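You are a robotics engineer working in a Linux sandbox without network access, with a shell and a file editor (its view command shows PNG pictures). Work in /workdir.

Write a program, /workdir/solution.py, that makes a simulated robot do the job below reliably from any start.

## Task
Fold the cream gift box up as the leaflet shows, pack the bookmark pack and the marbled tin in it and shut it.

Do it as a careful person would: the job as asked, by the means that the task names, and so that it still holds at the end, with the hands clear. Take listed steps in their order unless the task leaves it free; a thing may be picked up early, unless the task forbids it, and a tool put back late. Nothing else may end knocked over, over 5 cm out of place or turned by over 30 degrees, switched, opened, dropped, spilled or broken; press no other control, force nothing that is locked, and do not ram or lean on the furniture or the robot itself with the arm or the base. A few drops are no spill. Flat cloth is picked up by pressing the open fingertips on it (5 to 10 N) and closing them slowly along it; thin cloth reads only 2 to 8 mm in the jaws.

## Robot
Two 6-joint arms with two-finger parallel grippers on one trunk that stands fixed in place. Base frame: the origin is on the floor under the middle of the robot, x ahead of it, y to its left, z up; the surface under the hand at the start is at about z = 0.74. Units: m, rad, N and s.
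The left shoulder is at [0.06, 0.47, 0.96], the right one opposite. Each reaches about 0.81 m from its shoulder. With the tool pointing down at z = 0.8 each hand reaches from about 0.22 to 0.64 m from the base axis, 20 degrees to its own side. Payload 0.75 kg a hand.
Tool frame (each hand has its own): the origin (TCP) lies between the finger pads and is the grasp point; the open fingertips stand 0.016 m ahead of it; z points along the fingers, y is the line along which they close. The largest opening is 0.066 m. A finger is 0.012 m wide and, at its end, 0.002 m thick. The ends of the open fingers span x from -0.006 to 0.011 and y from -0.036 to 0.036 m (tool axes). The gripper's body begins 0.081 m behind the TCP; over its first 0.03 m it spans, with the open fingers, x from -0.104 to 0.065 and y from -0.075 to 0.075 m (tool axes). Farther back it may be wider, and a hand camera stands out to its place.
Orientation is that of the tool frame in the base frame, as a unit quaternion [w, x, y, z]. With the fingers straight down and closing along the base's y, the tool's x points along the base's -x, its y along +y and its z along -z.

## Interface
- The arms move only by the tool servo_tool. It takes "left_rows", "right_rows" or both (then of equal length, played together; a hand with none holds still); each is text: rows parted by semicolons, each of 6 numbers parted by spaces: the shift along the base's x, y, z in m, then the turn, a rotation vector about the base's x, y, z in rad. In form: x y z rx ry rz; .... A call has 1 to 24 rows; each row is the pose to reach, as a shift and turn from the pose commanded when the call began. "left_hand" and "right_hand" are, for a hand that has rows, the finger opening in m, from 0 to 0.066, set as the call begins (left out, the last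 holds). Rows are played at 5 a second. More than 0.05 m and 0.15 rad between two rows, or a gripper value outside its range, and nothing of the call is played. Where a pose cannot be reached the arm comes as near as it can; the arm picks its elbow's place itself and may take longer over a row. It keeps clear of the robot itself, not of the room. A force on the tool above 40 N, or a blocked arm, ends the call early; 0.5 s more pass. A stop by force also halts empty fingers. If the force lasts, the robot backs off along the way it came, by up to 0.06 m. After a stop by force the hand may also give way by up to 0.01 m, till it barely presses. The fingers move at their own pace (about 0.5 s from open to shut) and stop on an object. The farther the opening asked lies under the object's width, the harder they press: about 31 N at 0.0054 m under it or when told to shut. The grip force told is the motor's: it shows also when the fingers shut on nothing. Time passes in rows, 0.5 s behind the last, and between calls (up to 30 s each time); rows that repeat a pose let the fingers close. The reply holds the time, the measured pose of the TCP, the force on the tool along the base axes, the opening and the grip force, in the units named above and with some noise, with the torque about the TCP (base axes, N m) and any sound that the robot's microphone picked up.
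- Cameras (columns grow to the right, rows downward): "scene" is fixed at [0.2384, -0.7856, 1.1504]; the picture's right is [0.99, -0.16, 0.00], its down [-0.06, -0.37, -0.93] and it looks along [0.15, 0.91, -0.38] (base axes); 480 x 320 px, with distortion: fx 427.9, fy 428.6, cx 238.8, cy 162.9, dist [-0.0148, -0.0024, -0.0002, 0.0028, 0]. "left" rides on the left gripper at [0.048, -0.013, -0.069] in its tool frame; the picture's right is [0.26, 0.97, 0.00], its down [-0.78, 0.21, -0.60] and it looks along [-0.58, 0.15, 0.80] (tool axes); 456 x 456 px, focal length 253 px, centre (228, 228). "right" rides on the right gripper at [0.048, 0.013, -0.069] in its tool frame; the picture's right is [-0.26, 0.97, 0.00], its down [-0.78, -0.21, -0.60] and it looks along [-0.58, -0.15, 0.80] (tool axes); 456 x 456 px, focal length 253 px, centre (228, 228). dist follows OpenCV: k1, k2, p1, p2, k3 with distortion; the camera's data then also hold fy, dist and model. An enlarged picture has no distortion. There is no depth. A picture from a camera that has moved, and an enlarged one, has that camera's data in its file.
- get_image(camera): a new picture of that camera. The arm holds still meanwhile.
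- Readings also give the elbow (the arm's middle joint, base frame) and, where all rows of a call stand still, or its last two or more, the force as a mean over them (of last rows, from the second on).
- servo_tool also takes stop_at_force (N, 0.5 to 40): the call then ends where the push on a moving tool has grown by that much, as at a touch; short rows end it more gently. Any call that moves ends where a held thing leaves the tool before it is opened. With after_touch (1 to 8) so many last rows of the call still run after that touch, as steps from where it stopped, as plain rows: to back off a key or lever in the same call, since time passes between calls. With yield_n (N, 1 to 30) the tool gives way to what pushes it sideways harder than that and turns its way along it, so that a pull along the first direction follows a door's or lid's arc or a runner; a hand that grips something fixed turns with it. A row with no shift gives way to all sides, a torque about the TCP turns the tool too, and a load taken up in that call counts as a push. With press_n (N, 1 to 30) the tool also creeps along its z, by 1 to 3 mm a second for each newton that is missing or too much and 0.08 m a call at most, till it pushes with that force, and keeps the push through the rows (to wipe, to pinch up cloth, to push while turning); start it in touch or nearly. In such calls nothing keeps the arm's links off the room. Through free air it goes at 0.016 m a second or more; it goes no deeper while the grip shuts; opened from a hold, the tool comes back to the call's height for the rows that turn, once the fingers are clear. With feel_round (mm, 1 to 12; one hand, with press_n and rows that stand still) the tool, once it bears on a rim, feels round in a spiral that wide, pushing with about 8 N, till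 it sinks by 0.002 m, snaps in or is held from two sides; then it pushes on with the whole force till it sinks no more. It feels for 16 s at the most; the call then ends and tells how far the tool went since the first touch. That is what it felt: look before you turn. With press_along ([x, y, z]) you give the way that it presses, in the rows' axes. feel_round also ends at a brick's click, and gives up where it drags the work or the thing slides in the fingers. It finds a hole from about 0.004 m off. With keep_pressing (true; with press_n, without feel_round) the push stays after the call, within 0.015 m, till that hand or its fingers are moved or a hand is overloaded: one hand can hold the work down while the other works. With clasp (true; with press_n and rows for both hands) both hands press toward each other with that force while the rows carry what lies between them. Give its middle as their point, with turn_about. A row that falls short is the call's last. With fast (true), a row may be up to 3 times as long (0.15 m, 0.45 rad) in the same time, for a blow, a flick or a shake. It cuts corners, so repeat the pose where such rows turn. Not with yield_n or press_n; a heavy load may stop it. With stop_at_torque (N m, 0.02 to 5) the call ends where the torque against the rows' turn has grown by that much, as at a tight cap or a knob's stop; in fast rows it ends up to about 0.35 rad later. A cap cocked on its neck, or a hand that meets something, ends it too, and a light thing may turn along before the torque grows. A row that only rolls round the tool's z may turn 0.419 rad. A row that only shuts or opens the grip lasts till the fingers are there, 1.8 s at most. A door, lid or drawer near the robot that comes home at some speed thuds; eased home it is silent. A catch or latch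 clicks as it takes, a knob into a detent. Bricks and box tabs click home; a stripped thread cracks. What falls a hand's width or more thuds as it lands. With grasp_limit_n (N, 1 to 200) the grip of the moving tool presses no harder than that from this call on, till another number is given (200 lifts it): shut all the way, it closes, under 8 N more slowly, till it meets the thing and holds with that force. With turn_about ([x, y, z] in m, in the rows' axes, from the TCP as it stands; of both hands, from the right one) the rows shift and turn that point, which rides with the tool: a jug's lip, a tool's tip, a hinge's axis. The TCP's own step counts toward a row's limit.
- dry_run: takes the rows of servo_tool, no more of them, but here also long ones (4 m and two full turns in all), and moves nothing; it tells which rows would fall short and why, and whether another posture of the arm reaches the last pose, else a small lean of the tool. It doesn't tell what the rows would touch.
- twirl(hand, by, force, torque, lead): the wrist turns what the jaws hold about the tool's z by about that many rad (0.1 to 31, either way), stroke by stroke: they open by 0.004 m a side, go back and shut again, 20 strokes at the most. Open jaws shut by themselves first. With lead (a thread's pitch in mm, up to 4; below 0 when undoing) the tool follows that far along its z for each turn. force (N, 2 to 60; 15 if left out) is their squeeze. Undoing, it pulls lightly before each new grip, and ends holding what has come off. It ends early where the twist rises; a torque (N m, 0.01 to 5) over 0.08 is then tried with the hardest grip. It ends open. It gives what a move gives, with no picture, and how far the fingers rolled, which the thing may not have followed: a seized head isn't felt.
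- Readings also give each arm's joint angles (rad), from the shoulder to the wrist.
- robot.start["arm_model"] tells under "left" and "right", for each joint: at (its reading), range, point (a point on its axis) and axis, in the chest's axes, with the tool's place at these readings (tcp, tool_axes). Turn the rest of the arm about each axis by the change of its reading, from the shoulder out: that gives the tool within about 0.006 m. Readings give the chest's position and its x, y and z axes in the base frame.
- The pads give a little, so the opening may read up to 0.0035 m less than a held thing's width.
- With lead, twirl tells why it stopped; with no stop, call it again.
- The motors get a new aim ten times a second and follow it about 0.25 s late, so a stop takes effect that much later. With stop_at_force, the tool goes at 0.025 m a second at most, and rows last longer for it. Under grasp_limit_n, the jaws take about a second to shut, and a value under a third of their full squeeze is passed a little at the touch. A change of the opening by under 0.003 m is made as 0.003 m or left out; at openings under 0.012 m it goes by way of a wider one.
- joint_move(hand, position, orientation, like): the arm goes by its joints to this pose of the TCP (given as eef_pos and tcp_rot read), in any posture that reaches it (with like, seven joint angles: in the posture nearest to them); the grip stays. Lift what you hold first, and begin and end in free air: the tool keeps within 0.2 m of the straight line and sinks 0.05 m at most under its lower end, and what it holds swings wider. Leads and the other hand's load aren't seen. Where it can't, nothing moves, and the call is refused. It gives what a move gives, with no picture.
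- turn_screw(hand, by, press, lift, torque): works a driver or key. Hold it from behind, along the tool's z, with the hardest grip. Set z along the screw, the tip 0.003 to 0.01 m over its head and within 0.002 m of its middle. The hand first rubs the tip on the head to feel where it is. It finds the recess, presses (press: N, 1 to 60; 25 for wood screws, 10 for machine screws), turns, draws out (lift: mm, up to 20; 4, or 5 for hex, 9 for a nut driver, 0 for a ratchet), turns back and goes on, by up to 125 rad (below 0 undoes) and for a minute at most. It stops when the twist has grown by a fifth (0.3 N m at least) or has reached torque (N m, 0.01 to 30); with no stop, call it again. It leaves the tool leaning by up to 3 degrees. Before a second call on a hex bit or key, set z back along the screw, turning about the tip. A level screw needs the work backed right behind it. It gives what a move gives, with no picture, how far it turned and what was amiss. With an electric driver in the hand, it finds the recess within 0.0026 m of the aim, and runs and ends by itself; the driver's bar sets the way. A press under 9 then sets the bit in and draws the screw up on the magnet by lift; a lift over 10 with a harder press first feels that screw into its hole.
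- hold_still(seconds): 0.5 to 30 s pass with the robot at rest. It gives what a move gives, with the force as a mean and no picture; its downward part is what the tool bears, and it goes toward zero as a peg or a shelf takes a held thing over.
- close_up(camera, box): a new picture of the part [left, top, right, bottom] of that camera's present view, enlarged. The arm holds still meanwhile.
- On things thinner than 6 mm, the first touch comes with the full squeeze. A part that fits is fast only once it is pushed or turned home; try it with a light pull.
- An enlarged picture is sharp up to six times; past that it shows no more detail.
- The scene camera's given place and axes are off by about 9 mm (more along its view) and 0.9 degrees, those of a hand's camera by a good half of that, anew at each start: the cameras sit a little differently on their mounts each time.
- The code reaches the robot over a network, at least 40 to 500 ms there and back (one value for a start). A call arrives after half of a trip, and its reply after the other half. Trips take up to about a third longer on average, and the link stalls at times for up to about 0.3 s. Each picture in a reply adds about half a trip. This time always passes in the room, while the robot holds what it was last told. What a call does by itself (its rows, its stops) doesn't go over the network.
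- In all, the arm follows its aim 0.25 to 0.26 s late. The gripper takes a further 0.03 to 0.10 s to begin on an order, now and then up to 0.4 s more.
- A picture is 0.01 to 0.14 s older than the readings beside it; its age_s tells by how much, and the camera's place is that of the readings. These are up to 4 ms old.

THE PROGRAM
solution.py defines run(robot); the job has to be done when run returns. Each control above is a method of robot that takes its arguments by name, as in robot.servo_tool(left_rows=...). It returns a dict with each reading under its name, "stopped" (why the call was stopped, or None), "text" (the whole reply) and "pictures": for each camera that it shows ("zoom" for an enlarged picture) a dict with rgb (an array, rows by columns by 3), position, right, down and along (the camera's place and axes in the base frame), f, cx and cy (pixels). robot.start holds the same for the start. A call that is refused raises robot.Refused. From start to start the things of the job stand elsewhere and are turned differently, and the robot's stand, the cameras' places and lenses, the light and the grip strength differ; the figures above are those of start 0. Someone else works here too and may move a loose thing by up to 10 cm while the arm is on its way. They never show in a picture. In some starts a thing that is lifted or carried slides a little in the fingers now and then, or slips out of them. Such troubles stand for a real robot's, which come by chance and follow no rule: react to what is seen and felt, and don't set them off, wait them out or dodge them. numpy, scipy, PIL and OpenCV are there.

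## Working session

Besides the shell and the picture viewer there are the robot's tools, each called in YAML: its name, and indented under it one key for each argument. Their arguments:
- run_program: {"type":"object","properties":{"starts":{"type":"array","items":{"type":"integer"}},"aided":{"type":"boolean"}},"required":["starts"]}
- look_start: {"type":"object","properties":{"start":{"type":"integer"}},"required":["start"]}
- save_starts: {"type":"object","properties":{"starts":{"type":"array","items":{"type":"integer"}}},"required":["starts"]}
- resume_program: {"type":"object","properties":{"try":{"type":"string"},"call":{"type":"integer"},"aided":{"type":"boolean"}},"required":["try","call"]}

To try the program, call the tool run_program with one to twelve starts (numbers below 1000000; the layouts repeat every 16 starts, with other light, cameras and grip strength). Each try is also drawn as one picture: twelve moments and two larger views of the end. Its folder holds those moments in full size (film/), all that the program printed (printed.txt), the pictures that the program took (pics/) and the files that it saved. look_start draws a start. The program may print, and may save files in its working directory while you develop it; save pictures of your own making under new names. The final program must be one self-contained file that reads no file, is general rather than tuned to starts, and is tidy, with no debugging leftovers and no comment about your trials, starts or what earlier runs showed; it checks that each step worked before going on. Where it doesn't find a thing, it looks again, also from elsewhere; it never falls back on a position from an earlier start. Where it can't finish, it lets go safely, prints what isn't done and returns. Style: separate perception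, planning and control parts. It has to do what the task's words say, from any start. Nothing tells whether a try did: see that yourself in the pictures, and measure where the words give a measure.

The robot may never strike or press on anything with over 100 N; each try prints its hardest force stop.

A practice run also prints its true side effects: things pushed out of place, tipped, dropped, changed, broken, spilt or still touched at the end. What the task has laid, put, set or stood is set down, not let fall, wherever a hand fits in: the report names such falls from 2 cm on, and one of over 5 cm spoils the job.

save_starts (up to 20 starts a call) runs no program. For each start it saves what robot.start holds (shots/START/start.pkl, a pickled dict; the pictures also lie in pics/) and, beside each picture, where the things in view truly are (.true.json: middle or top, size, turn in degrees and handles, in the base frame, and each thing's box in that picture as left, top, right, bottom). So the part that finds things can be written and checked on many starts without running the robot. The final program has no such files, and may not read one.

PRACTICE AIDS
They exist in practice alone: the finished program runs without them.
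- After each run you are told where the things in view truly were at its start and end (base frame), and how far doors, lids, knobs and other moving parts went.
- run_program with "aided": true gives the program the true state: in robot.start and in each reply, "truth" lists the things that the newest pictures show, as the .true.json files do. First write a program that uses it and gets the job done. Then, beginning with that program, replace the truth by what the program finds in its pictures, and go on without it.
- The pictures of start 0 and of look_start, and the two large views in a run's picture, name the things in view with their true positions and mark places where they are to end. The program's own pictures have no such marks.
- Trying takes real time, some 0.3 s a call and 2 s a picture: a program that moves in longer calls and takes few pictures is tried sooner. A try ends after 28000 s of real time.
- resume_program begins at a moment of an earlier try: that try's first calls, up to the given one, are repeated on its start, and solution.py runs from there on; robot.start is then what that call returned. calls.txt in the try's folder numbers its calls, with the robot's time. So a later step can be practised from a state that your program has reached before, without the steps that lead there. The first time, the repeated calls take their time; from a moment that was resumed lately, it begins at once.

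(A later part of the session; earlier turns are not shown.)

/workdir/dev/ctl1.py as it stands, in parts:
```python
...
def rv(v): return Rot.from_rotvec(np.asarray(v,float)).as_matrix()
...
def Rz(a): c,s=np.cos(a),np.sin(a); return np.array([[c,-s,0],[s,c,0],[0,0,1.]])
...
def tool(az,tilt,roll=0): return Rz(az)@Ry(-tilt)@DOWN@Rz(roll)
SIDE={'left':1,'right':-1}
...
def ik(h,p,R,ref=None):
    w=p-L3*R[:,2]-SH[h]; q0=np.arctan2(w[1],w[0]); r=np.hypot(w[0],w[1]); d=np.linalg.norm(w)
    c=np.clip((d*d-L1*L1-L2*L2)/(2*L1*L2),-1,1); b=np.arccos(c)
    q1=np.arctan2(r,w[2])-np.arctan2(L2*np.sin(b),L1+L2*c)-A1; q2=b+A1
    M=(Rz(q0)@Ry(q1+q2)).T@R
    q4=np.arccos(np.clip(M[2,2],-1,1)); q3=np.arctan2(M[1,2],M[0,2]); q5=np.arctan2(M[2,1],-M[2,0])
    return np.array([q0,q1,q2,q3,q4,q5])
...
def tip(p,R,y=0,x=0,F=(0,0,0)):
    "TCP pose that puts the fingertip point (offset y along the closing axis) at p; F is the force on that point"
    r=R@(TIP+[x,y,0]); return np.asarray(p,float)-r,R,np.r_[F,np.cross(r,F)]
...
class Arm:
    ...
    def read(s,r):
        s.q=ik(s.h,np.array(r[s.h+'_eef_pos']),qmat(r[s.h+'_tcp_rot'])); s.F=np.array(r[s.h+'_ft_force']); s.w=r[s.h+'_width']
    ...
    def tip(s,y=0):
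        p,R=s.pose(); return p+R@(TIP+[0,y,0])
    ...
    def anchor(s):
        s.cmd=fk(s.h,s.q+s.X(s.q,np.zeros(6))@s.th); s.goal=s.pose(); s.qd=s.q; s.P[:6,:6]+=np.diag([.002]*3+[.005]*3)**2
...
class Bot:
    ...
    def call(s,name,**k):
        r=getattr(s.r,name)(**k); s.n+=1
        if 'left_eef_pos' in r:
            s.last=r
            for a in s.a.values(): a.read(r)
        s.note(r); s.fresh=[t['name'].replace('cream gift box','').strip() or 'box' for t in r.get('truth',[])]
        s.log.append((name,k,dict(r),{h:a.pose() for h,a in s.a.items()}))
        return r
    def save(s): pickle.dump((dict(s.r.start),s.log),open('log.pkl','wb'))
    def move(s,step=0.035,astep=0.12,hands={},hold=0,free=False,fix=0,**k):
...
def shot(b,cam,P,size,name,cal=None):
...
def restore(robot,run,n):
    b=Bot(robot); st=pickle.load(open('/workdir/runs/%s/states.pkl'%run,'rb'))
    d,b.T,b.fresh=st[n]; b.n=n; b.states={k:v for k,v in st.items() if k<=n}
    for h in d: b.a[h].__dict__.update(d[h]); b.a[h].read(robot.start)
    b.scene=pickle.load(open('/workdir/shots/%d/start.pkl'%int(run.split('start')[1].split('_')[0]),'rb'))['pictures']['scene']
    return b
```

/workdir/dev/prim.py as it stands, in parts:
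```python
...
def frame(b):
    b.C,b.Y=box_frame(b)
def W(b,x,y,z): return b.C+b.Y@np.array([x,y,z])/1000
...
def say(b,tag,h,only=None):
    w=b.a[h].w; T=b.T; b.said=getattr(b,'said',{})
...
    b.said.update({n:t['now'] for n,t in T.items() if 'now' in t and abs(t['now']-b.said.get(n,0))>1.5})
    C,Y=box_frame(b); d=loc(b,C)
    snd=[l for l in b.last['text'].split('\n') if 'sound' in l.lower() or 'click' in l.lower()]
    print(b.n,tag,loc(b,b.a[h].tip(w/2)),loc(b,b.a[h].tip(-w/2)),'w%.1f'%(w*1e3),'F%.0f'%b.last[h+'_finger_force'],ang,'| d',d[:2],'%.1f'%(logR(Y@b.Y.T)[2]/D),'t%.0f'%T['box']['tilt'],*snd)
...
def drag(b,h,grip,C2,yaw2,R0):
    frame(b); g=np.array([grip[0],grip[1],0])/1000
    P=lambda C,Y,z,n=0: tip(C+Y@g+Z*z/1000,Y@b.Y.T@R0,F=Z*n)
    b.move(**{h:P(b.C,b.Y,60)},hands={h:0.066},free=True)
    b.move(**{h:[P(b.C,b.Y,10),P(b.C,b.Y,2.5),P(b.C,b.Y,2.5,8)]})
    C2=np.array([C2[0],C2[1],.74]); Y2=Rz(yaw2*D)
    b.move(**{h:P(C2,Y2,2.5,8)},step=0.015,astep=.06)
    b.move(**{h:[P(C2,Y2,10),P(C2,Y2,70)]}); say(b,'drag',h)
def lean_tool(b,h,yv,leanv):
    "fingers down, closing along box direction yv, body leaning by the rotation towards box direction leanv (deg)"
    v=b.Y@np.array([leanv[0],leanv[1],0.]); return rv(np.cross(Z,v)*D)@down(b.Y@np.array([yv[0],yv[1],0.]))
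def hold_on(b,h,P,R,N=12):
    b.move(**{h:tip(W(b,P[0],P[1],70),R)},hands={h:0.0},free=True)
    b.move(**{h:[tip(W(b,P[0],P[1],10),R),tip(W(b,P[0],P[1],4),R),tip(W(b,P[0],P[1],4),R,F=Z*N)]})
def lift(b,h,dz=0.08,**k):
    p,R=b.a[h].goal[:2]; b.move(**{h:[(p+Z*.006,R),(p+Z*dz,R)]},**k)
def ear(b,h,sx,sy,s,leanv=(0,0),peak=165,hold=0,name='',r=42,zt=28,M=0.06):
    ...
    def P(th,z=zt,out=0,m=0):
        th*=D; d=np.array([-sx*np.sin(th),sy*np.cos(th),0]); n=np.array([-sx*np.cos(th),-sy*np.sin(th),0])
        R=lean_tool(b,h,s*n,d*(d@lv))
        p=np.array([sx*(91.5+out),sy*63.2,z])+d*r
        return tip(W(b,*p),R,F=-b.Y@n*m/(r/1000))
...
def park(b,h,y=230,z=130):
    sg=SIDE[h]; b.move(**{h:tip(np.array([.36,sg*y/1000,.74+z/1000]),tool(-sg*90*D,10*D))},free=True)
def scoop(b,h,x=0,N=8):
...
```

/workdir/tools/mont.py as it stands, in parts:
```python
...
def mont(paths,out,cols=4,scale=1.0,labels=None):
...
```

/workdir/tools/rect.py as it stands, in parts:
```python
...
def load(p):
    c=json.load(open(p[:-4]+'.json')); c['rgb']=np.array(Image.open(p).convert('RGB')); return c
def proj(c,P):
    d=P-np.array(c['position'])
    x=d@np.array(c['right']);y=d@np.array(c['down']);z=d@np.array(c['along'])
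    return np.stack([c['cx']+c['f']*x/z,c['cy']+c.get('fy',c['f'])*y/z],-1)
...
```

```bash
cd /workdir; cat dev/prim.py; echo ------; cat dev/e10.py; cat tools/mk.sh
```

```text
Z=np.array([0,0,1.])
def setup12(b):
    b.a['left'].dq=np.array([0.8745,0.3423,-0.5602,-1.666,1.2834,4.716])*D
    b.a['right'].dq=np.array([0.3089,-0.0764,0.0818,-0.076,-0.795,3.1295])*D
def frame(b):
    b.C,b.Y=box_frame(b)
def W(b,x,y,z): return b.C+b.Y@np.array([x,y,z])/1000
def loc(b,p): return np.round(b.Y.T@(p-b.C)*1000,1)
def down(yv): return np.stack([np.cross(yv,-Z),yv,-Z],1)
def say(b,tag,h,only=None):
    w=b.a[h].w; T=b.T; b.said=getattr(b,'said',{})
    ang=' '.join('%s=%.0f%s'%(''.join(x[0] for x in n.split()) if n!='lid flap' else 'flap',t['now'],'' if n in b.fresh else '?') for n,t in sorted(T.items()) if 'now' in t and abs(t['now']-b.said.get(n,0))>1.5)
    b.said.update({n:t['now'] for n,t in T.items() if 'now' in t and abs(t['now']-b.said.get(n,0))>1.5})
    C,Y=box_frame(b); d=loc(b,C)
    snd=[l for l in b.last['text'].split('\n') if 'sound' in l.lower() or 'click' in l.lower()]
    print(b.n,tag,loc(b,b.a[h].tip(w/2)),loc(b,b.a[h].tip(-w/2)),'w%.1f'%(w*1e3),'F%.0f'%b.last[h+'_finger_force'],ang,'| d',d[:2],'%.1f'%(logR(Y@b.Y.T)[2]/D),'t%.0f'%T['box']['tilt'],*snd)
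def opening(a,L,hh,phi):
    c,s=np.cos(phi),np.sin(phi); dv=hh+a*s
    return a*c+np.sqrt(max(L*L-dv*dv,0))
def claw(b,h,H,e,L,th0,a,phi,F,lean,s,N=15,f0=-2.0,squeeze=None,hold=0,name='',da=8.4,fast=False):
    frame(b); Hw=W(b,H[0],H[1],0); ew=b.Y@np.array([e[0],e[1],0.]); k=np.cross(ew,Z)
    R=lambda f: rv(k*f*D)@rv(ew*lean*D)@down(s*ew)
    A=lambda z,f,w,n=0,a=a: tip(Hw-ew*a/1000+Z*(z+2.5+3*abs(np.sin(lean*D))+2*np.sin(max(f,0)*D))/1000,R(f),-s*w/2000,F=Z*n)
    if th0>4: f0=0
    hh=L*np.sin(th0*D); w0=a+L*np.cos(th0*D)
    b.move(**{h:A(hh+15,f0,66)},hands={h:0.066},free=True)
    b.move(**{h:[A(6,f0,66),A(0,f0,66),A(0,f0,66,N/2),A(0,f0,66,N)]},step=0.02)
    if th0<=4: say(b,name+' down',h)
    b.move(**{h:A(0,f0,w0,N)},hands={h:0.0},hold=3,grasp_limit_n=F); say(b,name+' close',h)
    w0=b.a[h].w*1000; a2=w0-L*np.cos(th0*D)
    fs=np.linspace(f0,phi,int(np.ceil((phi-f0)/da))+1)[1:]
    b.move(**{h:[A(0,f,opening(a2,L,hh,f*D),N) for f in fs]},astep=.44 if fast else .149,**({'fast':True} if fast else {})); say(b,'  roll',h)
    if squeeze:
        b.move(**{h:A(1,squeeze[1],2,5,4)},hands={h:0.0},hold=4,grasp_limit_n=squeeze[0]); say(b,'  squeeze',h)
    if hold: b.call('hold_still',seconds=hold)
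    w=b.a[h].w*1000
    if w<15:
        b.move(**{h:A(2,-5,w,0,2)})
        b.move(**{h:[A(4,-5,w,0,2)]*2+[A(L+20,-5,w,0,-4)]},hands={h:0.03})
    else:
        b.move(**{h:A(0,phi*.45,w,5)})
        b.move(**{h:[A(6,phi*.45,w)]*2+[A(L*.6+15,0,w)]},hands={h:min(0.066,w/1000+.016)})
    say(b,'  open',h)
def drag(b,h,grip,C2,yaw2,R0):
    frame(b); g=np.array([grip[0],grip[1],0])/1000
    P=lambda C,Y,z,n=0: tip(C+Y@g+Z*z/1000,Y@b.Y.T@R0,F=Z*n)
    b.move(**{h:P(b.C,b.Y,60)},hands={h:0.066},free=True)
    b.move(**{h:[P(b.C,b.Y,10),P(b.C,b.Y,2.5),P(b.C,b.Y,2.5,8)]})
    C2=np.array([C2[0],C2[1],.74]); Y2=Rz(yaw2*D)
    b.move(**{h:P(C2,Y2,2.5,8)},step=0.015,astep=.06)
    b.move(**{h:[P(C2,Y2,10),P(C2,Y2,70)]}); say(b,'drag',h)
def lean_tool(b,h,yv,leanv):
    "fingers down, closing along box direction yv, body leaning by the rotation towards box direction leanv (deg)"
    v=b.Y@np.array([leanv[0],leanv[1],0.]); return rv(np.cross(Z,v)*D)@down(b.Y@np.array([yv[0],yv[1],0.]))
def hold_on(b,h,P,R,N=12):
    b.move(**{h:tip(W(b,P[0],P[1],70),R)},hands={h:0.0},free=True)
    b.move(**{h:[tip(W(b,P[0],P[1],10),R),tip(W(b,P[0],P[1],4),R),tip(W(b,P[0],P[1],4),R,F=Z*N)]})
def lift(b,h,dz=0.08,**k):
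    p,R=b.a[h].goal[:2]; b.move(**{h:[(p+Z*.006,R),(p+Z*dz,R)]},**k)
def ear(b,h,sx,sy,s,leanv=(0,0),peak=165,hold=0,name='',r=42,zt=28,M=0.06):
    frame(b); al=b.T['right side' if sx>0 else 'left side']['now']*D
    lv=np.array([leanv[0],leanv[1],0.])
    def P(th,z=zt,out=0,m=0):
        th*=D; d=np.array([-sx*np.sin(th),sy*np.cos(th),0]); n=np.array([-sx*np.cos(th),-sy*np.sin(th),0])
        R=lean_tool(b,h,s*n,d*(d@lv))
        p=np.array([sx*(91.5+out),sy*63.2,z])+d*r
        return tip(W(b,*p),R,F=-b.Y@n*m/(r/1000))
    o=zt/np.tan(al)
    b.move(**{h:P(0,70,o+2)},hands={h:0.03},free=True)
    b.move(**{h:P(0,zt,o+2)},free=True)
    b.move(**{h:P(0,zt,o)},hands={h:0.004},hold=2,grasp_limit_n=25); say(b,name+' fork',h)
    ths=np.linspace(0,peak,22)[1:]
    b.move(**{h:[P(t,zt,o*max(0,1-t/200),M) for t in ths]},astep=.149); say(b,'  turned',h)
    if hold: b.call('hold_still',seconds=hold)
    b.move(**{h:[P(t,zt,o*.7) for t in np.linspace(peak,92,10)[1:]]},astep=.149,hands={h:0.014})
    b.move(**{h:[P(92,zt,o*.7)]*2+[P(92,75,o)]},hands={h:0.025}); say(b,'  open',h)

def chk(h,g):
    q=ik(h,g[0],g[1]); return np.round(q,2)

def park(b,h,y=230,z=130):
    sg=SIDE[h]; b.move(**{h:tip(np.array([.36,sg*y/1000,.74+z/1000]),tool(-sg*90*D,10*D))},free=True)
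def scoop(b,h,x=0,N=8):
    frame(b); ew=b.Y@np.array([0,1.,0]); k=b.Y@np.array([1.,0,0])
    R=lambda t: rv(k*t*D)@down(ew)
    O=lambda y,z,t,w,F=(0,0): tip(W(b,x,y,z),R(t),-w/2000,F=b.Y@np.array([0,F[0],F[1]]))
    b.move(**{h:O(-142,60,40,60)},hands={h:0.06},free=True)
    b.move(**{h:[O(-142,10,40,60),O(-138,2,40,60),O(-128,1.5,40,60)]},step=.02); say(b,'under',h)
    b.move(**{h:[O(-115,2,40,60,(-4,-2)),O(-108,7,40,60,(-5,-5)),O(-101,14,40,60,(-5,-6))]},step=.008); say(b,' lift',h)
    b.move(**{h:[O(-90,25,40,60,(-7,-6)),O(-78,33,38,60,(-9,-3)),O(-68,37,36,60,(-10,0))]},step=.008); say(b,' up',h)
    shot(b,'scene',W(b,0,-50,40),0.12,'up')
    b.move(**{h:O(-68,37,33,42,(-10,0))},hands={h:0.042},hold=1,grasp_limit_n=200); say(b,' near',h)
    b.move(**{h:[O(-68,37,20,42,(-4,8)),O(-68,37,8,42,(-2,12)),O(-69,32,0,42,(0,12))]},step=.008,astep=.08); say(b,' over',h)
    shot(b,'scene',W(b,0,-50,40),0.12,'over')
    b.move(**{h:[O(-69,18,0,36,(0,12))]},step=.006,hands={h:0.036}); say(b,' down',h)
    b.move(**{h:[O(-68,16,0,10,(0,5))]},hands={h:0.0},hold=5); say(b,' pinch',h)
    shot(b,'scene',W(b,0,-50,40),0.12,'pinch')
------
def run(robot):
    b=restore(robot,'023_start12',87); b.call('get_image',camera='scene'); b.a['right'].anchor()
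    try:
        lift(b,'right'); frame(b)
        b.move(right=tip(W(b,0,-200,130),lean_tool(b,'right',(-1,0),(0,-10))),left=tip(W(b,0,180,100),lean_tool(b,'left',(1,0),(0,20))),free=True)
        drag(b,'left',(0,140),(0.385,0.0),0,lean_tool(b,'left',(1,0),(0,15))); frame(b)
        hold_on(b,'left',(0,150),lean_tool(b,'left',(1,0),(0,30)),8)
        ear(b,'right',-1,-1,1,hold=1,name='lfe')
        ear(b,'right',1,-1,1,(-8,-20),hold=1,name='rfe')
        lift(b,'left'); park(b,'right')
        drag(b,'left',(0,140),(0.39,0.17),0,lean_tool(b,'left',(1,0),(0,15)))
        for st in range(4):
            th=b.T['wall top']['now']+b.T['inner wall']['now']; a=min(61-47.3*np.cos(th*D),24); last=th>25
            claw(b,'left',(0,-117),(0,-1),47.3,th,a,42,12,0,-1,N=20,squeeze=(22,46) if last else None,hold=4 if last else 0,name='inner')
            if last: break
    finally: b.save()
#!/bin/bash
cd /workdir; cat dev/ctl1.py dev/prim.py "$@" > solution.py; python3 -m py_compile solution.py
```

```bash
cd /workdir
ls runs | tail -20; ls start0/pics pics | head -30; ls tmp | head -50
```

```text
008_start12
009_start12
010_start12
011_start12
012_start12
013_start12
014_start12
015_start10
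015_start12
015_start15
015_start2
016_start12
017_start12
018_start12
019_start12
020_start12
021_start12
022_start12
023_start12
024_start12
pics:

start0/pics:
000_left.json
000_left.png
000_right.json
000_right.png
000_scene.json
000_scene.png
a1.py
a2.py
a3.py
a4.py
a5.py
cal12.pkl
m.png
```

View /workdir/start0/pics/000_scene.png

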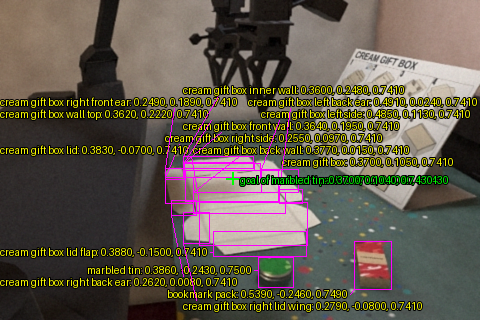

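```bash
cd /workdir; ls runs/024_start12 runs/024_start12/film | head -40; cat runs/024_start12/printed.txt | cut -c1-200; ls runs/*/pics | grep -i zoom | head -3
```

```text
runs/024_start12:
calls.txt
film
film.png
log.pkl
pics
printed.txt
solution.py
states.pkl

runs/024_start12/film:
00_118s.png
01_129s.png
02_146s.png
03_158s.png
04_168s.png
05_178s.png
06_188s.png
07_210s.png
08_222s.png
09_235s.png
10_262s.png
11_264s.png
94 drag [ 24.5 120.   68.5] [-40.4 131.2  67.9] w65.9 F0 lbe=95 llw=18 ls=78 flap=18 rbe=89 rlw=10 rs=78? wt=8 | d [-7.2 -8.9] -4.3 t0
STOP None ['right hand out of reach, approached as far as the arm can: row 18 (row 18: joint 6 at its end (1 is at the shoulder); short by 0.003 m and 0.087 rad)']
STOP None ['right hand out of reach, approached as far as the arm can: row 1 (row 1: joint 6 at its end (1 is at the shoulder); short by 0.015 m and 0.105 rad)']
STOP None ['right hand out of reach, approached as far as the arm can: row 1 (row 1: joint 6 at its end (1 is at the shoulder); short by 0.015 m and 0.105 rad)']
99 lfe fork [ -62.1 -134.4   81.6] [ -64.6 -130.4   81.8] w4.7 F0  | d [ 0.3 -0.4] -0.0 t0
STOP None ['right hand out of reach, approached as far as the arm can: row 1 (row 1: joint 6 at its end (1 is at the shoulder); short by 0.006 m and 0.07 rad)']
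100   turned [ -63.3 -133.    81.4] [ -65.8 -129.    81.6] w4.7 F0  | d [ 0.3 -0.4] -0.0 t0
104   open [-56.6 -51.3  69.1] [-55.6 -75.8  69.1] w24.6 F0 ls=74 | d [ 0.4 -0.5] -0.1 t0
107 rfe fork [  89.7 -105.    24.9] [ 101.8 -105.    24.9] w12.1 F0  | d [ 0.3 -0.1] 0.1 t0
108   turned [ 81.8 -17.5  37.7] [ 76.2 -19.1  37.6] w5.9 F12 bw=-2 l=5 rfe=160 rs=76 | d [-3.8 -3.1] -1.9 t3
111   open [ 53.  -49.6  73.2] [ 52.2 -74.2  73.2] w24.6 F0 l=0 rfe=88 rs=70 | d [-3.8 -3.3] -1.8 t0
117 drag [ 37.7 308.5  70.6] [-28.1 310.4  70.2] w65.9 F0 bw=0 | d [ -0.1 137.7] -2.6 t0
120 inner close [  -1.5 -101.6    1.7] [  -1.2 -164.     1.9] w62.4 F10  | d [-0.1 -0.1] -0.0 t0
121   roll [  -1.8 -101.7    3.5] [  -2.8 -142.9   39.3] w54.6 F3 iw=13 wt=44 | d [0.7 3.6] -1.1 t0
123   open [ -0.8 -97.4  44.4] [  -0.6 -163.3   44.6] w65.9 F0 iw=1 wt=18 | d [-0.4 12.9] -0.9 t0
126 inner close [ -0.5 -99.1   1.6] [  -0.2 -161.1    1.9] w62.0 F10  | d [0. 0.] 0.0 t0
127   roll [ -1.6 -99.8   3.7] [  -2.1 -137.4   36.6] w49.9 F4 iw=11 wt=57 | d [-0.2  5.7] -0.6 t0
129   open [ -0.7 -93.7  44.2] [  -0.4 -159.2   44.3] w65.5 F0 iw=0 wt=27 | d [-2.7 14. ] 0.4 t0
132 inner close [ -1.  -96.6   1.7] [  -0.5 -157.8    1.9] w61.2 F10  | d [ 0.  -0.3] 0.0 t0
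133   roll [ -1.8 -95.9   3.6] [  -2.6 -128.5   32.1] w43.3 F2 iw=11 wt=81 | d [-0.3  0.6] -0.3 t0
134   squeeze [   0.  -112.7    5.5] [   0.  -114.2    7.1] w2.3 F15 iw=7 wt=130 | d [ 2.9 -4.6] -0.1 t0
137   open [   0.1 -107.2   70.2] [   0.3 -137.1   67.6] w30.0 F0 iw=2 wt=75 | d [ 2.4 -6. ] 0.6 t0
calls 137
001_zoom.json
001_zoom.png
002_zoom.json
```

View /workdir/runs/024_start12/film.png

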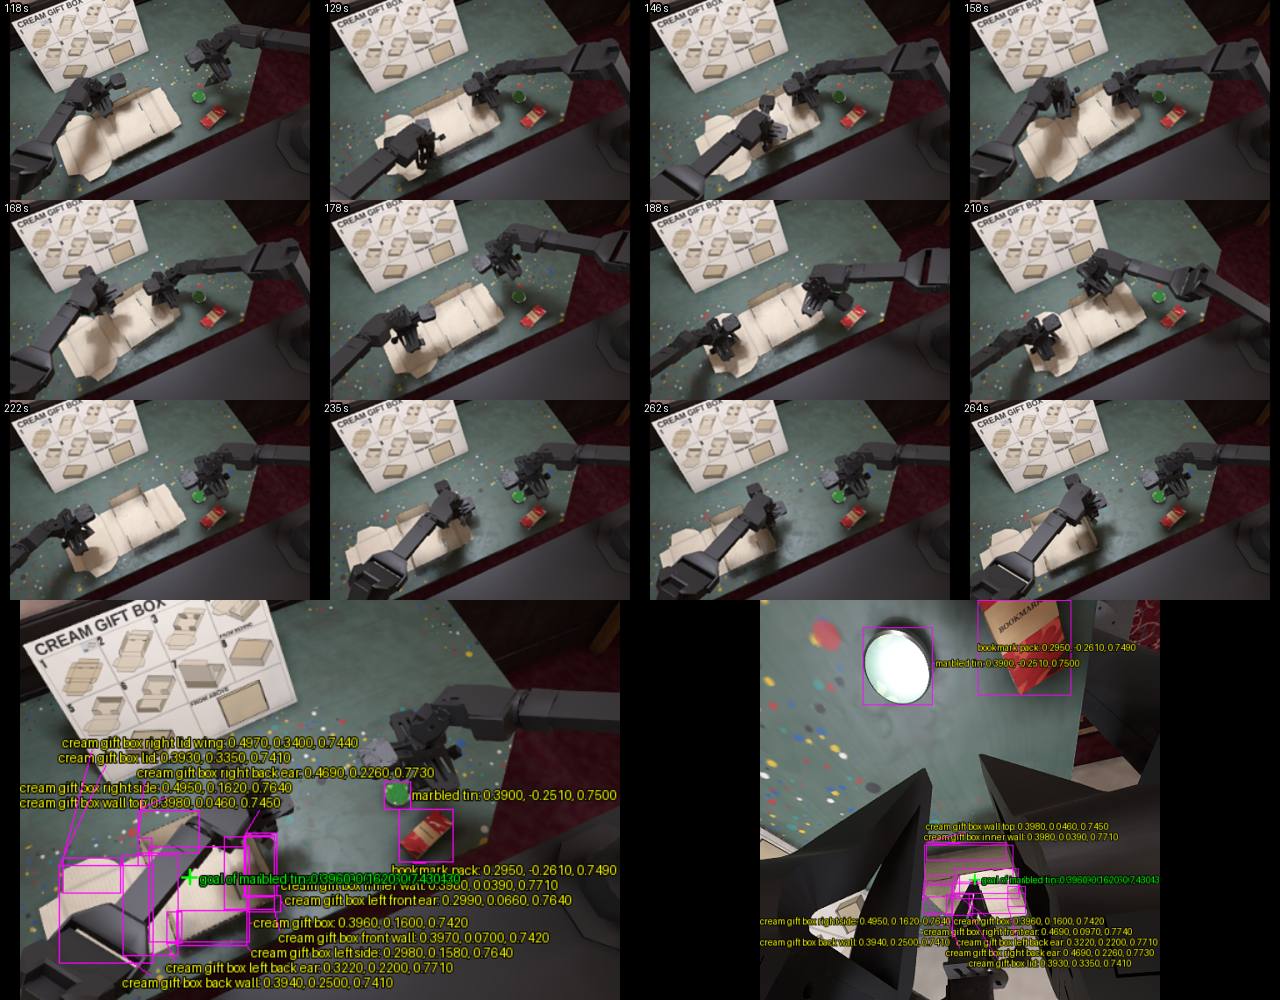

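```bash
cd /workdir; cat >> dev/prim.py <<'EOF'
def swing(h,a,c,m):
    "m poses from a to c: tool axis by the short way, roll joint linear"
    q5a,q5c=ik(h,a[0],a[1])[5],ik(h,c[0],c[1])[5]; za,zc=a[1][:,2],c[1][:,2]; ax=np.cross(za,zc); n=np.linalg.norm(ax); ax=ax/max(n,1e-9)*np.arctan2(n,za@zc); out=[]
    for t in np.arange(1,m+1)/m:
        p=a[0]+(c[0]-a[0])*t; R=rv(ax*t)@a[1]; out.append((p,R@Rz(q5a+(q5c-q5a)*t-ik(h,p,R)[5])))
    return out
def go(b,hands={},**g):
    cur={h:b.a[h].goal for h in g}
    m=max(int(max(np.linalg.norm(g[h][0]-cur[h][0])/.07,abs(ik(h,*g[h][:2])[5]-ik(h,*cur[h][:2])[5])/.35,np.linalg.norm(g[h][1][:,2]-cur[h][1][:,2])/.2))+1 for h in g)
    return b.move(**{h:swing(h,cur[h],g[h],m) for h in g},hands=hands,step=.14,astep=.44,fast=True,hold=1)
EOF
python3 - <<'EOF'
import re
s=open('/workdir/dev/prim.py').read()
s=s.replace("b.move(**{h:P(0,70,o+2)},hands={h:0.03},free=True)","go(b,**{h:P(0,80,o+2)},hands={h:0.03})")
s=s.replace("b.move(**{h:A(hh+15,f0,66)},hands={h:0.066},free=True)","go(b,**{h:A(hh+25,f0,66)},hands={h:0.066})")
s=s.replace("b.move(**{h:P(b.C,b.Y,60)},hands={h:0.066},free=True)","go(b,**{h:P(b.C,b.Y,70)},hands={h:0.066})")
s=s.replace("b.move(**{h:tip(W(b,P[0],P[1],70),R)},hands={h:0.0},free=True)","go(b,**{h:tip(W(b,P[0],P[1],80),R)},hands={h:0.0})")
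s=s.replace("sg=SIDE[h]; b.move(**{h:tip(np.array([.36,sg*y/1000,.74+z/1000]),tool(-sg*90*D,10*D))},free=True)","sg=SIDE[h]; go(b,**{h:tip(np.array([.36,sg*y/1000,.74+z/1000]),tool(-sg*90*D,10*D))})")
s=s.replace("b.move(**{h:O(-142,60,40,60)},hands={h:0.06},free=True)","go(b,**{h:O(-150,70,40,60)},hands={h:0.06})")
open('/workdir/dev/prim.py','w').write(s)
EOF
cat > dev/e11.py <<'EOF'
def run(robot):
    b=restore(robot,'023_start12',87); b.call('get_image',camera='scene'); b.a['right'].anchor()
    try:
        lift(b,'right'); frame(b)
        go(b,right=tip(W(b,0,-200,130),lean_tool(b,'right',(-1,0),(0,-10))),left=tip(W(b,0,180,100),lean_tool(b,'left',(1,0),(0,20))))
        drag(b,'left',(0,140),(0.385,0.0),0,lean_tool(b,'left',(1,0),(0,15))); frame(b)
        hold_on(b,'left',(0,90),lean_tool(b,'left',(1,0),(0,35)),10)
        ear(b,'right',-1,-1,1,hold=1,name='lfe',peak=155)
        ear(b,'right',1,-1,1,(-8,-20),hold=1,name='rfe',peak=155)
        lift(b,'left'); park(b,'right')
        shot(b,'scene',W(b,0,-20,30),0.13,'ears')
        drag(b,'left',(0,140),(0.39,0.17),0,lean_tool(b,'left',(1,0),(0,15)))
        for st in range(4):
            th=b.T['wall top']['now']+b.T['inner wall']['now']; a=min(61-47.3*np.cos(th*D),24); last=th>25
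            claw(b,'left',(0,-117),(0,-1),47.3,th,a,42,12,0,-1,N=20,squeeze=(22,46) if last else None,hold=4 if last else 0,name='inner')
            if last: break
        lift(b,'left',.03)
        drag(b,'left',(0,140),(0.385,0.03),0,lean_tool(b,'left',(1,0),(0,15))); frame(b)
        hold_on(b,'left',(-45,-10),lean_tool(b,'left',(1,0),(0,38)),14); say(b,'hold','left')
        shot(b,'scene',W(b,0,-50,30),0.13,'hold')
        scoop(b,'right')
    finally: b.save()
EOF
tools/mk.sh dev/e11.py
```

```text
(no output)
```

resume_program:
  try: "023_start12"
  call: 87
  aided: true

```text
start 12: the program ran to its end; ended at 294 s after 75 calls; force stops 1, the hardest at 40 N; side effects: keepsake is still touched; picture: runs/025_start12/film.png
truly, at the start (base frame, m): cream gift box middle [0.387, 0.029, 0.741], turned 2.0 degrees; bookmark pack middle [0.295, -0.261, 0.749], turned -161.0 degrees; cream gift box inside top [0.387, 0.031, 0.743], turned 2.0 degrees; marbled tin middle [0.39, -0.251, 0.75], turned 44.0 degrees; cream gift box back wall middle [0.384, 0.119, 0.741], turned to -0.0 degrees (shut 90.0, open 0.0); cream gift box left back ear middle [0.269, 0.115, 0.741], turned to 0.0 degrees (shut 90.0, open 0.0); cream gift box left side middle [0.272, 0.026, 0.741], turned to 0.0 degrees (shut 90.0, open 0.0); cream gift box lid middle [0.382, 0.204, 0.741], turned to -0.0 degrees (shut 90.0, open 0.0); cream gift box left lid wing middle [0.277, 0.204, 0.741], turned to 0.0 degrees (shut 90.0, open 0.0); cream gift box front wall middle [0.389, -0.061, 0.741], turned to -0.0 degrees (shut 90.0, open 0.0); cream gift box right back ear middle [0.499, 0.122, 0.741], turned to 0.0 degrees (shut 90.0, open 0.0); cream gift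 box left front ear middle [0.274, -0.067, 0.741], turned to -0.0 degrees (shut 90.0, open 0.0); cream gift box right side middle [0.502, 0.032, 0.741], turned to 0.0 degrees (shut 90.0, open 0.0); cream gift box inner wall middle [0.391, -0.115, 0.741], turned to 0.0 degrees (shut 90.0, open 0.0); cream gift box wall top middle [0.39, -0.088, 0.741], turned to -0.0 degrees (shut 90.0, open 0.0); cream gift box right lid wing middle [0.486, 0.21, 0.741], turned to 0.0 degrees (shut 90.0, open 0.0)
truly, at the end (base frame, m): cream gift box middle [0.404, 0.119, 0.741], turned 8.0 degrees; bookmark pack middle [0.295, -0.261, 0.749], turned -161.0 degrees; cream gift box inside top [0.403, 0.121, 0.743], turned 8.0 degrees; marbled tin middle [0.39, -0.251, 0.75], turned 44.0 degrees; cream gift box front wall middle [0.417, 0.03, 0.742], turned to 0.9 degrees (shut 90.0, open 0.0); cream gift box left front ear middle [0.344, 0.039, 0.772], turned to 75.9 degrees (shut 90.0, open 0.0); cream gift box left side middle [0.307, 0.105, 0.764], turned to 74.4 degrees (shut 90.0, open 0.0); cream gift box wall top middle [0.42, 0.006, 0.746], turned to 74.7 degrees (shut 90.0, open 0.0); cream gift box inner wall middle [0.421, 0.0, 0.771], turned to 0.6 degrees (shut 90.0, open 0.0); cream gift box right front ear middle [0.485, 0.06, 0.772], turned to 75.2 degrees (shut 90.0, open 0.0); cream gift box back wall middle [0.39, 0.208, 0.741], turned to 0.1 degrees (shut 90.0, open 0.0); cream gift box right back ear middle [0.466, 0.193, 0.772], turned to 88.0 degrees (shut 90.0, open 0.0); cream gift box right side middle [0.501, 0.134, 0.764], turned to 72.8 degrees (shut 90.0, open 0.0); cream gift box lid middle [0.378, 0.292, 0.742], turned to -0.1 degrees (shut 90.0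, open 0.0); cream gift box left lid wing middle [0.275, 0.28, 0.747], turned to 17.5 degrees (shut 90.0, open 0.0); cream gift box right lid wing middle [0.48, 0.311, 0.745], turned to 9.8 degrees (shut 90.0, open 0.0)
truly, parts that move: cream gift box back wall turns from 90 (shut) to 0 (open) degrees: -0 at the start, -0.2 to 0.7 on the way, 0.1 at the end; cream gift box left back ear turns from 90 (shut) to 0 (open) degrees: 0 at the start, 0 to 95.5 on the way, 95.1 at the end; cream gift box left side turns from 90 (shut) to 0 (open) degrees: 0 at the start, 0 to 86.4 on the way, 74.4 at the end; cream gift box lid turns from 90 (shut) to 0 (open) degrees: -0 at the start, -0.1 to 0.5 on the way, -0.1 at the end; cream gift box left lid wing turns from 90 (shut) to 0 (open) degrees: 0 at the start, 0 to 17.5 on the way, 17.5 at the end; cream gift box front wall turns from 90 (shut) to 0 (open) degrees: -0 at the start, -0.8 to 11.7 on the way, 0.9 at the end; cream gift box right back ear turns from 90 (shut) to 0 (open) degrees: 0 at the start, 0 to 89.6 on the way, 88 at the end; cream gift box left front ear turns from 90 (shut) to 0 (open) degrees: -0 at the start, -1.2 to 137.6 on the way, 75.9 at the end
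[  -1.  -162.5    1.8] w62.8 F10  | d [0. 0.] 0.0 t0
127   roll [  -3.2 -101.     3.5] [  -4.1 -138.5   36.4] w49.9 F5 iw=11 wt=52 | d [-0.7  7.1] -1.1 t0
129   open [ -0.  -93.2  44.1] [   0.3 -159.1   44. ] w65.9 F0 iw=0 wt=24 | d [-3.9 13.2] 0.2 t0
132 inner close [ -1.5 -96.6   2. ] [  -1.  -158.2    2.1] w61.6 F10  | d [0. 0.] 0.0 t0
133   roll [ -2.9 -97.8   3.6] [  -3.4 -130.6   32.4] w43.7 F3 iw=11 wt=79 | d [-0.1  0.4] 0.0 t0
STOP stopped in row 4 (left hand): the held thing left the tool; the commanded pose is now the measured one []
135   open [ -1.7 -90.9  44.5] [  -1.6 -150.6   44.8] w59.7 F0 iw=1 wt=45 | d [-0.6 10.6] 0.4 t0
138 inner close [ -0.9 -91.2   1.8] [  -0.7 -142.3    1.6] w51.1 F4 wt=51 | d [-0.  -0.3] -0.1 t0
139   roll [ -0.3 -91.5   3. ] [  -0.6 -105.8   15.6] w19.1 F0 iw=10 wt=119 | d [-0.  -0.5] -0.0 t0
140   squeeze [   3.4 -112.4    6.6] [   3.4 -113.8    8.1] w2.0 F21 iw=3 lfe=82 rfe=82 wt=134 | d [ 2.  -6.3] -0.1 t0
143   open [  -1.1 -106.9   70.1] [  -1.2 -136.8   67.4] w30.0 F0 lfe=76 rfe=75 wt=75 | d [-0.3 -5.7] 0.1 t0
STOP stopped in row 3 (left hand): the force on the tool passed its limit at 40 N (the readings are from after the stop); the commanded pose is now the measured one []
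148 drag [28.1 -5.7 69.6] [-37.8  -3.8  69.7] w65.9 F0  | d [  8.4 -58.9] 4.2 t0
150 hold [-46.8  -9.5   6. ] [-46.8  -9.5   6. ] w0.0 F7  | d [ 1.7 -1.7] 0.2 t0
153 under [  2.6 -84.   39.8] [   2.2 -129.8    1.5] w59.7 F0  | d [ 0.  -0.4] 0.1 t0
154  lift [  8.6 -58.7  58.8] [   7.  -104.4   19.2] w60.5 F4 fw=12 wt=114 | d [2.4 3.3] 2.1 t0
155  up [-27.9   6.7  81.7] [-26.7 -40.4  45.1] w59.7 F0 fw=1 iw=1 wt=75 | d [2.8 3.6] 2.5 t0
157  near [-25.7  -6.   70.8] [-24.5 -40.1  46.7] w41.7 F0  | d [2.8 3.5] 2.4 t0
STOP None ['right hand out of reach, approached as far as the arm can: row 6 (row 6: joint 2 at its end (1 is at the shoulder); short by 0.005 m and 0.052 rad)']
158  over [-17.7 -32.7  27.2] [-17.5 -73.8  20.1] w41.7 F0  | d [2.8 3.5] 2.4 t0
STOP None ['right hand out of reach, approached as far as the arm can: row 1 (row 1: joint 2 at its end (1 is at the shoulder); short by 0.007 m and 0.035 rad)']
160  down [-20.  -41.4  15.6] [-19.8 -76.6  10.6] w35.5 F0  | d [2.8 3.5] 2.4 t0
STOP None ['right hand out of reach, approached as far as the arm can: row 1 (row 1: joint 2 at its end (1 is at the shoulder); short by 0.006 m and 0.052 rad)']
161  pinch [-20.3 -65.6  10.8] [-20.3 -65.6  10.8] w0.0 F26  | d [2.8 3.5] 2.4 t0
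calls 162
```

```bash
cd /workdir; cat tools/rect.py; cat tools/mont.py; cat runs/025_start12/printed.txt | head -22 | cut -c1-170; ls shots/0 shots/0/pics; grep -n "" runs/025_start12/calls.txt | sed -n 140,150p | cut -c1-400
```

```text
import json,numpy as np,cv2
from PIL import Image
def load(p):
    c=json.load(open(p[:-4]+'.json')); c['rgb']=np.array(Image.open(p).convert('RGB')); return c
def proj(c,P):
    d=P-np.array(c['position'])
    x=d@np.array(c['right']);y=d@np.array(c['down']);z=d@np.array(c['along'])
    return np.stack([c['cx']+c['f']*x/z,c['cy']+c.get('fy',c['f'])*y/z],-1)
def rect(c,ctr,yaw,xr=(-160,160),yr=(-190,300),s=3,z=0.743):
    xs=np.arange(xr[0],xr[1],1/s);ys=np.arange(yr[1],yr[0],-1/s)
    X,Y=np.meshgrid(xs/1000,ys/1000);y=np.radians(yaw)
    P=np.stack([ctr[0]+X*np.cos(y)-Y*np.sin(y),ctr[1]+X*np.sin(y)+Y*np.cos(y),X*0+z],-1)
    uv=proj(c,P).astype(np.float32)
    return cv2.remap(c['rgb'],uv[...,0],uv[...,1],cv2.INTER_CUBIC)
import sys
from PIL import Image, ImageDraw
def mont(paths,out,cols=4,scale=1.0,labels=None):
    ims=[Image.open(p).convert('RGB') if isinstance(p,str) else Image.fromarray(p) for p in paths]
    ims=[i.resize((int(i.width*scale),int(i.height*scale)),Image.LANCZOS) for i in ims]
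    w=max(i.width for i in ims);h=max(i.height for i in ims)
    rows=(len(ims)+cols-1)//cols
    M=Image.new('RGB',(w*cols,h*rows))
    d=ImageDraw.Draw(M)
    for k,i in enumerate(ims):
        M.paste(i,((k%cols)*w,(k//cols)*h))
        t=labels[k] if labels else (paths[k][-24:] if isinstance(paths[k],str) else str(k))
        d.text(((k%cols)*w+3,(k//cols)*h+3),t,fill=(255,255,0))
    M.save(out)
if __name__=='__main__':
    mont(sys.argv[4:],sys.argv[1],int(sys.argv[2]),float(sys.argv[3]))
94 drag [ 24.2 120.6  67.3] [-40.7 132.   66.7] w65.9 F0 lbe=95 llw=18 ls=78 flap=18 rbe=89 rlw=10 rs=78? wt=8 | d [-9.4 -9.5] -4.8 t0
99 lfe fork [ -93.  -107.2   26.4] [ -97.7 -107.1   26.4] w4.7 F0 ls=86 | d [-1.7 -1.2] -0.7 t0
100   turned [-61.9 -34.4  27.4] [-57.6 -37.2  27.4] w5.1 F3 lfe=138 ls=83 | d [ 4.2 -2.7] 2.4 t0
103   open [-54.5 -51.2  74.8] [-53.8 -76.2  74.9] w25.0 F0 lfe=76 ls=75 | d [ 4.2 -2.7] 2.4 t0
106 rfe fork [  93.9 -105.6   25.9] [  95.9 -105.6   25.9] w2.0 F24 rs=89 | d [1.1 0. ] 0.4 t0
STOP None ['right hand out of reach, approached as far as the arm can: row 20 (row 20: joint 2 at its end (1 is at the shoulder); short by 0.005 m and 0.07 rad)']
107   turned [ 56.6 -29.   26.8] [ 52.9 -31.9  26.7] w4.7 F3 rfe=137 rs=81 | d [-6.7 -2.7] -3.5 t1
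STOP None ['right hand out of reach, approached as far as the arm can: row 1 (row 1: joint 2 at its end (1 is at the shoulder); short by 0.006 m and 0.052 rad)']
110   open [ 55.6 -51.3  73.4] [ 54.7 -75.9  73.6] w24.6 F0 rfe=76 rs=73 | d [-6.7 -2.7] -3.5 t0
117 drag [ 40.2 312.7  69.8] [-25.3 313.3  69. ] w65.5 F0  | d [  0.5 140.4] -3.0 t0
120 inner close [  -2.7 -101.9    1.8] [  -2.4 -163.9    1.9] w62.0 F10  | d [0.1 0.1] 0.1 t0
121   roll [  -4.1 -103.1    3.5] [  -4.8 -141.8   37.4] w51.5 F4 iw=11 wt=43 | d [-0.1  6.8] -0.7 t0
123   open [ -0.6 -96.   43.8] [  -0.7 -161.5   43.8] w65.5 F0 iw=0 wt=14 | d [-1.4 19.1] -0.1 t0
126 inner close [ -0.8 -99.7   1.9] [  -1.  -162.5    1.8] w62.8 F10  | d [0. 0.] 0.0 t0
127   roll [  -3.2 -101.     3.5] [  -4.1 -138.5   36.4] w49.9 F5 iw=11 wt=52 | d [-0.7  7.1] -1.1 t0
129   open [ -0.  -93.2  44.1] [   0.3 -159.1   44. ] w65.9 F0 iw=0 wt=24 | d [-3.9 13.2] 0.2 t0
132 inner close [ -1.5 -96.6   2. ] [  -1.  -158.2    2.1] w61.6 F10  | d [0. 0.] 0.0 t0
133   roll [ -2.9 -97.8   3.6] [  -3.4 -130.6   32.4] w43.7 F3 iw=11 wt=79 | d [-0.1  0.4] 0.0 t0
STOP stopped in row 4 (left hand): the held thing left the tool; the commanded pose is now the measured one []
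135   open [ -1.7 -90.9  44.5] [  -1.6 -150.6   44.8] w59.7 F0 iw=1 wt=45 | d [-0.6 10.6] 0.4 t0
138 inner close [ -0.9 -91.2   1.8] [  -0.7 -142.3    1.6] w51.1 F4 wt=51 | d [-0.  -0.3] -0.1 t0
139   roll [ -0.3 -91.5   3. ] [  -0.6 -105.8   15.6] w19.1 F0 iw=10 wt=119 | d [-0.  -0.5] -0.0 t0
shots/0:
pics
start.pkl

shots/0/pics:
000_left.json
000_left.png
000_left.true.json
000_right.json
000_right.png
000_right.true.json
000_scene.json
000_scene.png
000_scene.true.json
140:140 260.6 s servo_tool
141:141 265.1 s hold_still
142:142 267.3 s servo_tool
143:143 268.7 s servo_tool
144:144 269.7 s servo_tool
145:145 272.1 s servo_tool
146:146 273.5 s servo_tool
147:147 274.6 s servo_tool
148:148 276.6 s servo_tool
149:149 278.9 s servo_tool
150:150 280.4 s servo_tool
```

```bash
cd /workdir; cat > tmp/top16.py <<'EOF'
import sys; sys.path.insert(0,'tools')
from rect import *; from mont import mont
ims=[]
for s in range(16):
    xs=np.arange(0.95,0.0,-0.0025); ys=np.arange(0.65,-0.5,-0.0025)
    Y,X=np.meshgrid(ys,xs); P=np.stack([X,Y,X*0+.74],-1); out=None
    for cam in ('scene','right','left'):
        c=load(f'shots/{s}/pics/000_{cam}.png'); uv=proj(c,P).astype('f4')
        im=cv2.remap((255*(c['rgb']/255)**.6).astype('u1'),uv[...,0],uv[...,1],cv2.INTER_LINEAR)
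        if out is None: out=im
        else:
            m=(uv[...,0]>0)&(uv[...,0]<455)&(uv[...,1]>0)&(uv[...,1]<250)&((P-c['position'])@c['along']>0); out[m]=im[m]
    for x in np.arange(.1,.9,.1):
        for y in np.arange(-.4,.61,.1): cv2.circle(out,(int((.65-y)/.0025),int((.95-x)/.0025)),2 if abs(y)>.01 else 3,(0,255,255),-1)
    ims.append(out)
mont(ims,'tmp/m.png',4,0.9)
EOF
python3 tmp/top16.py
```

```text
(no output)
```

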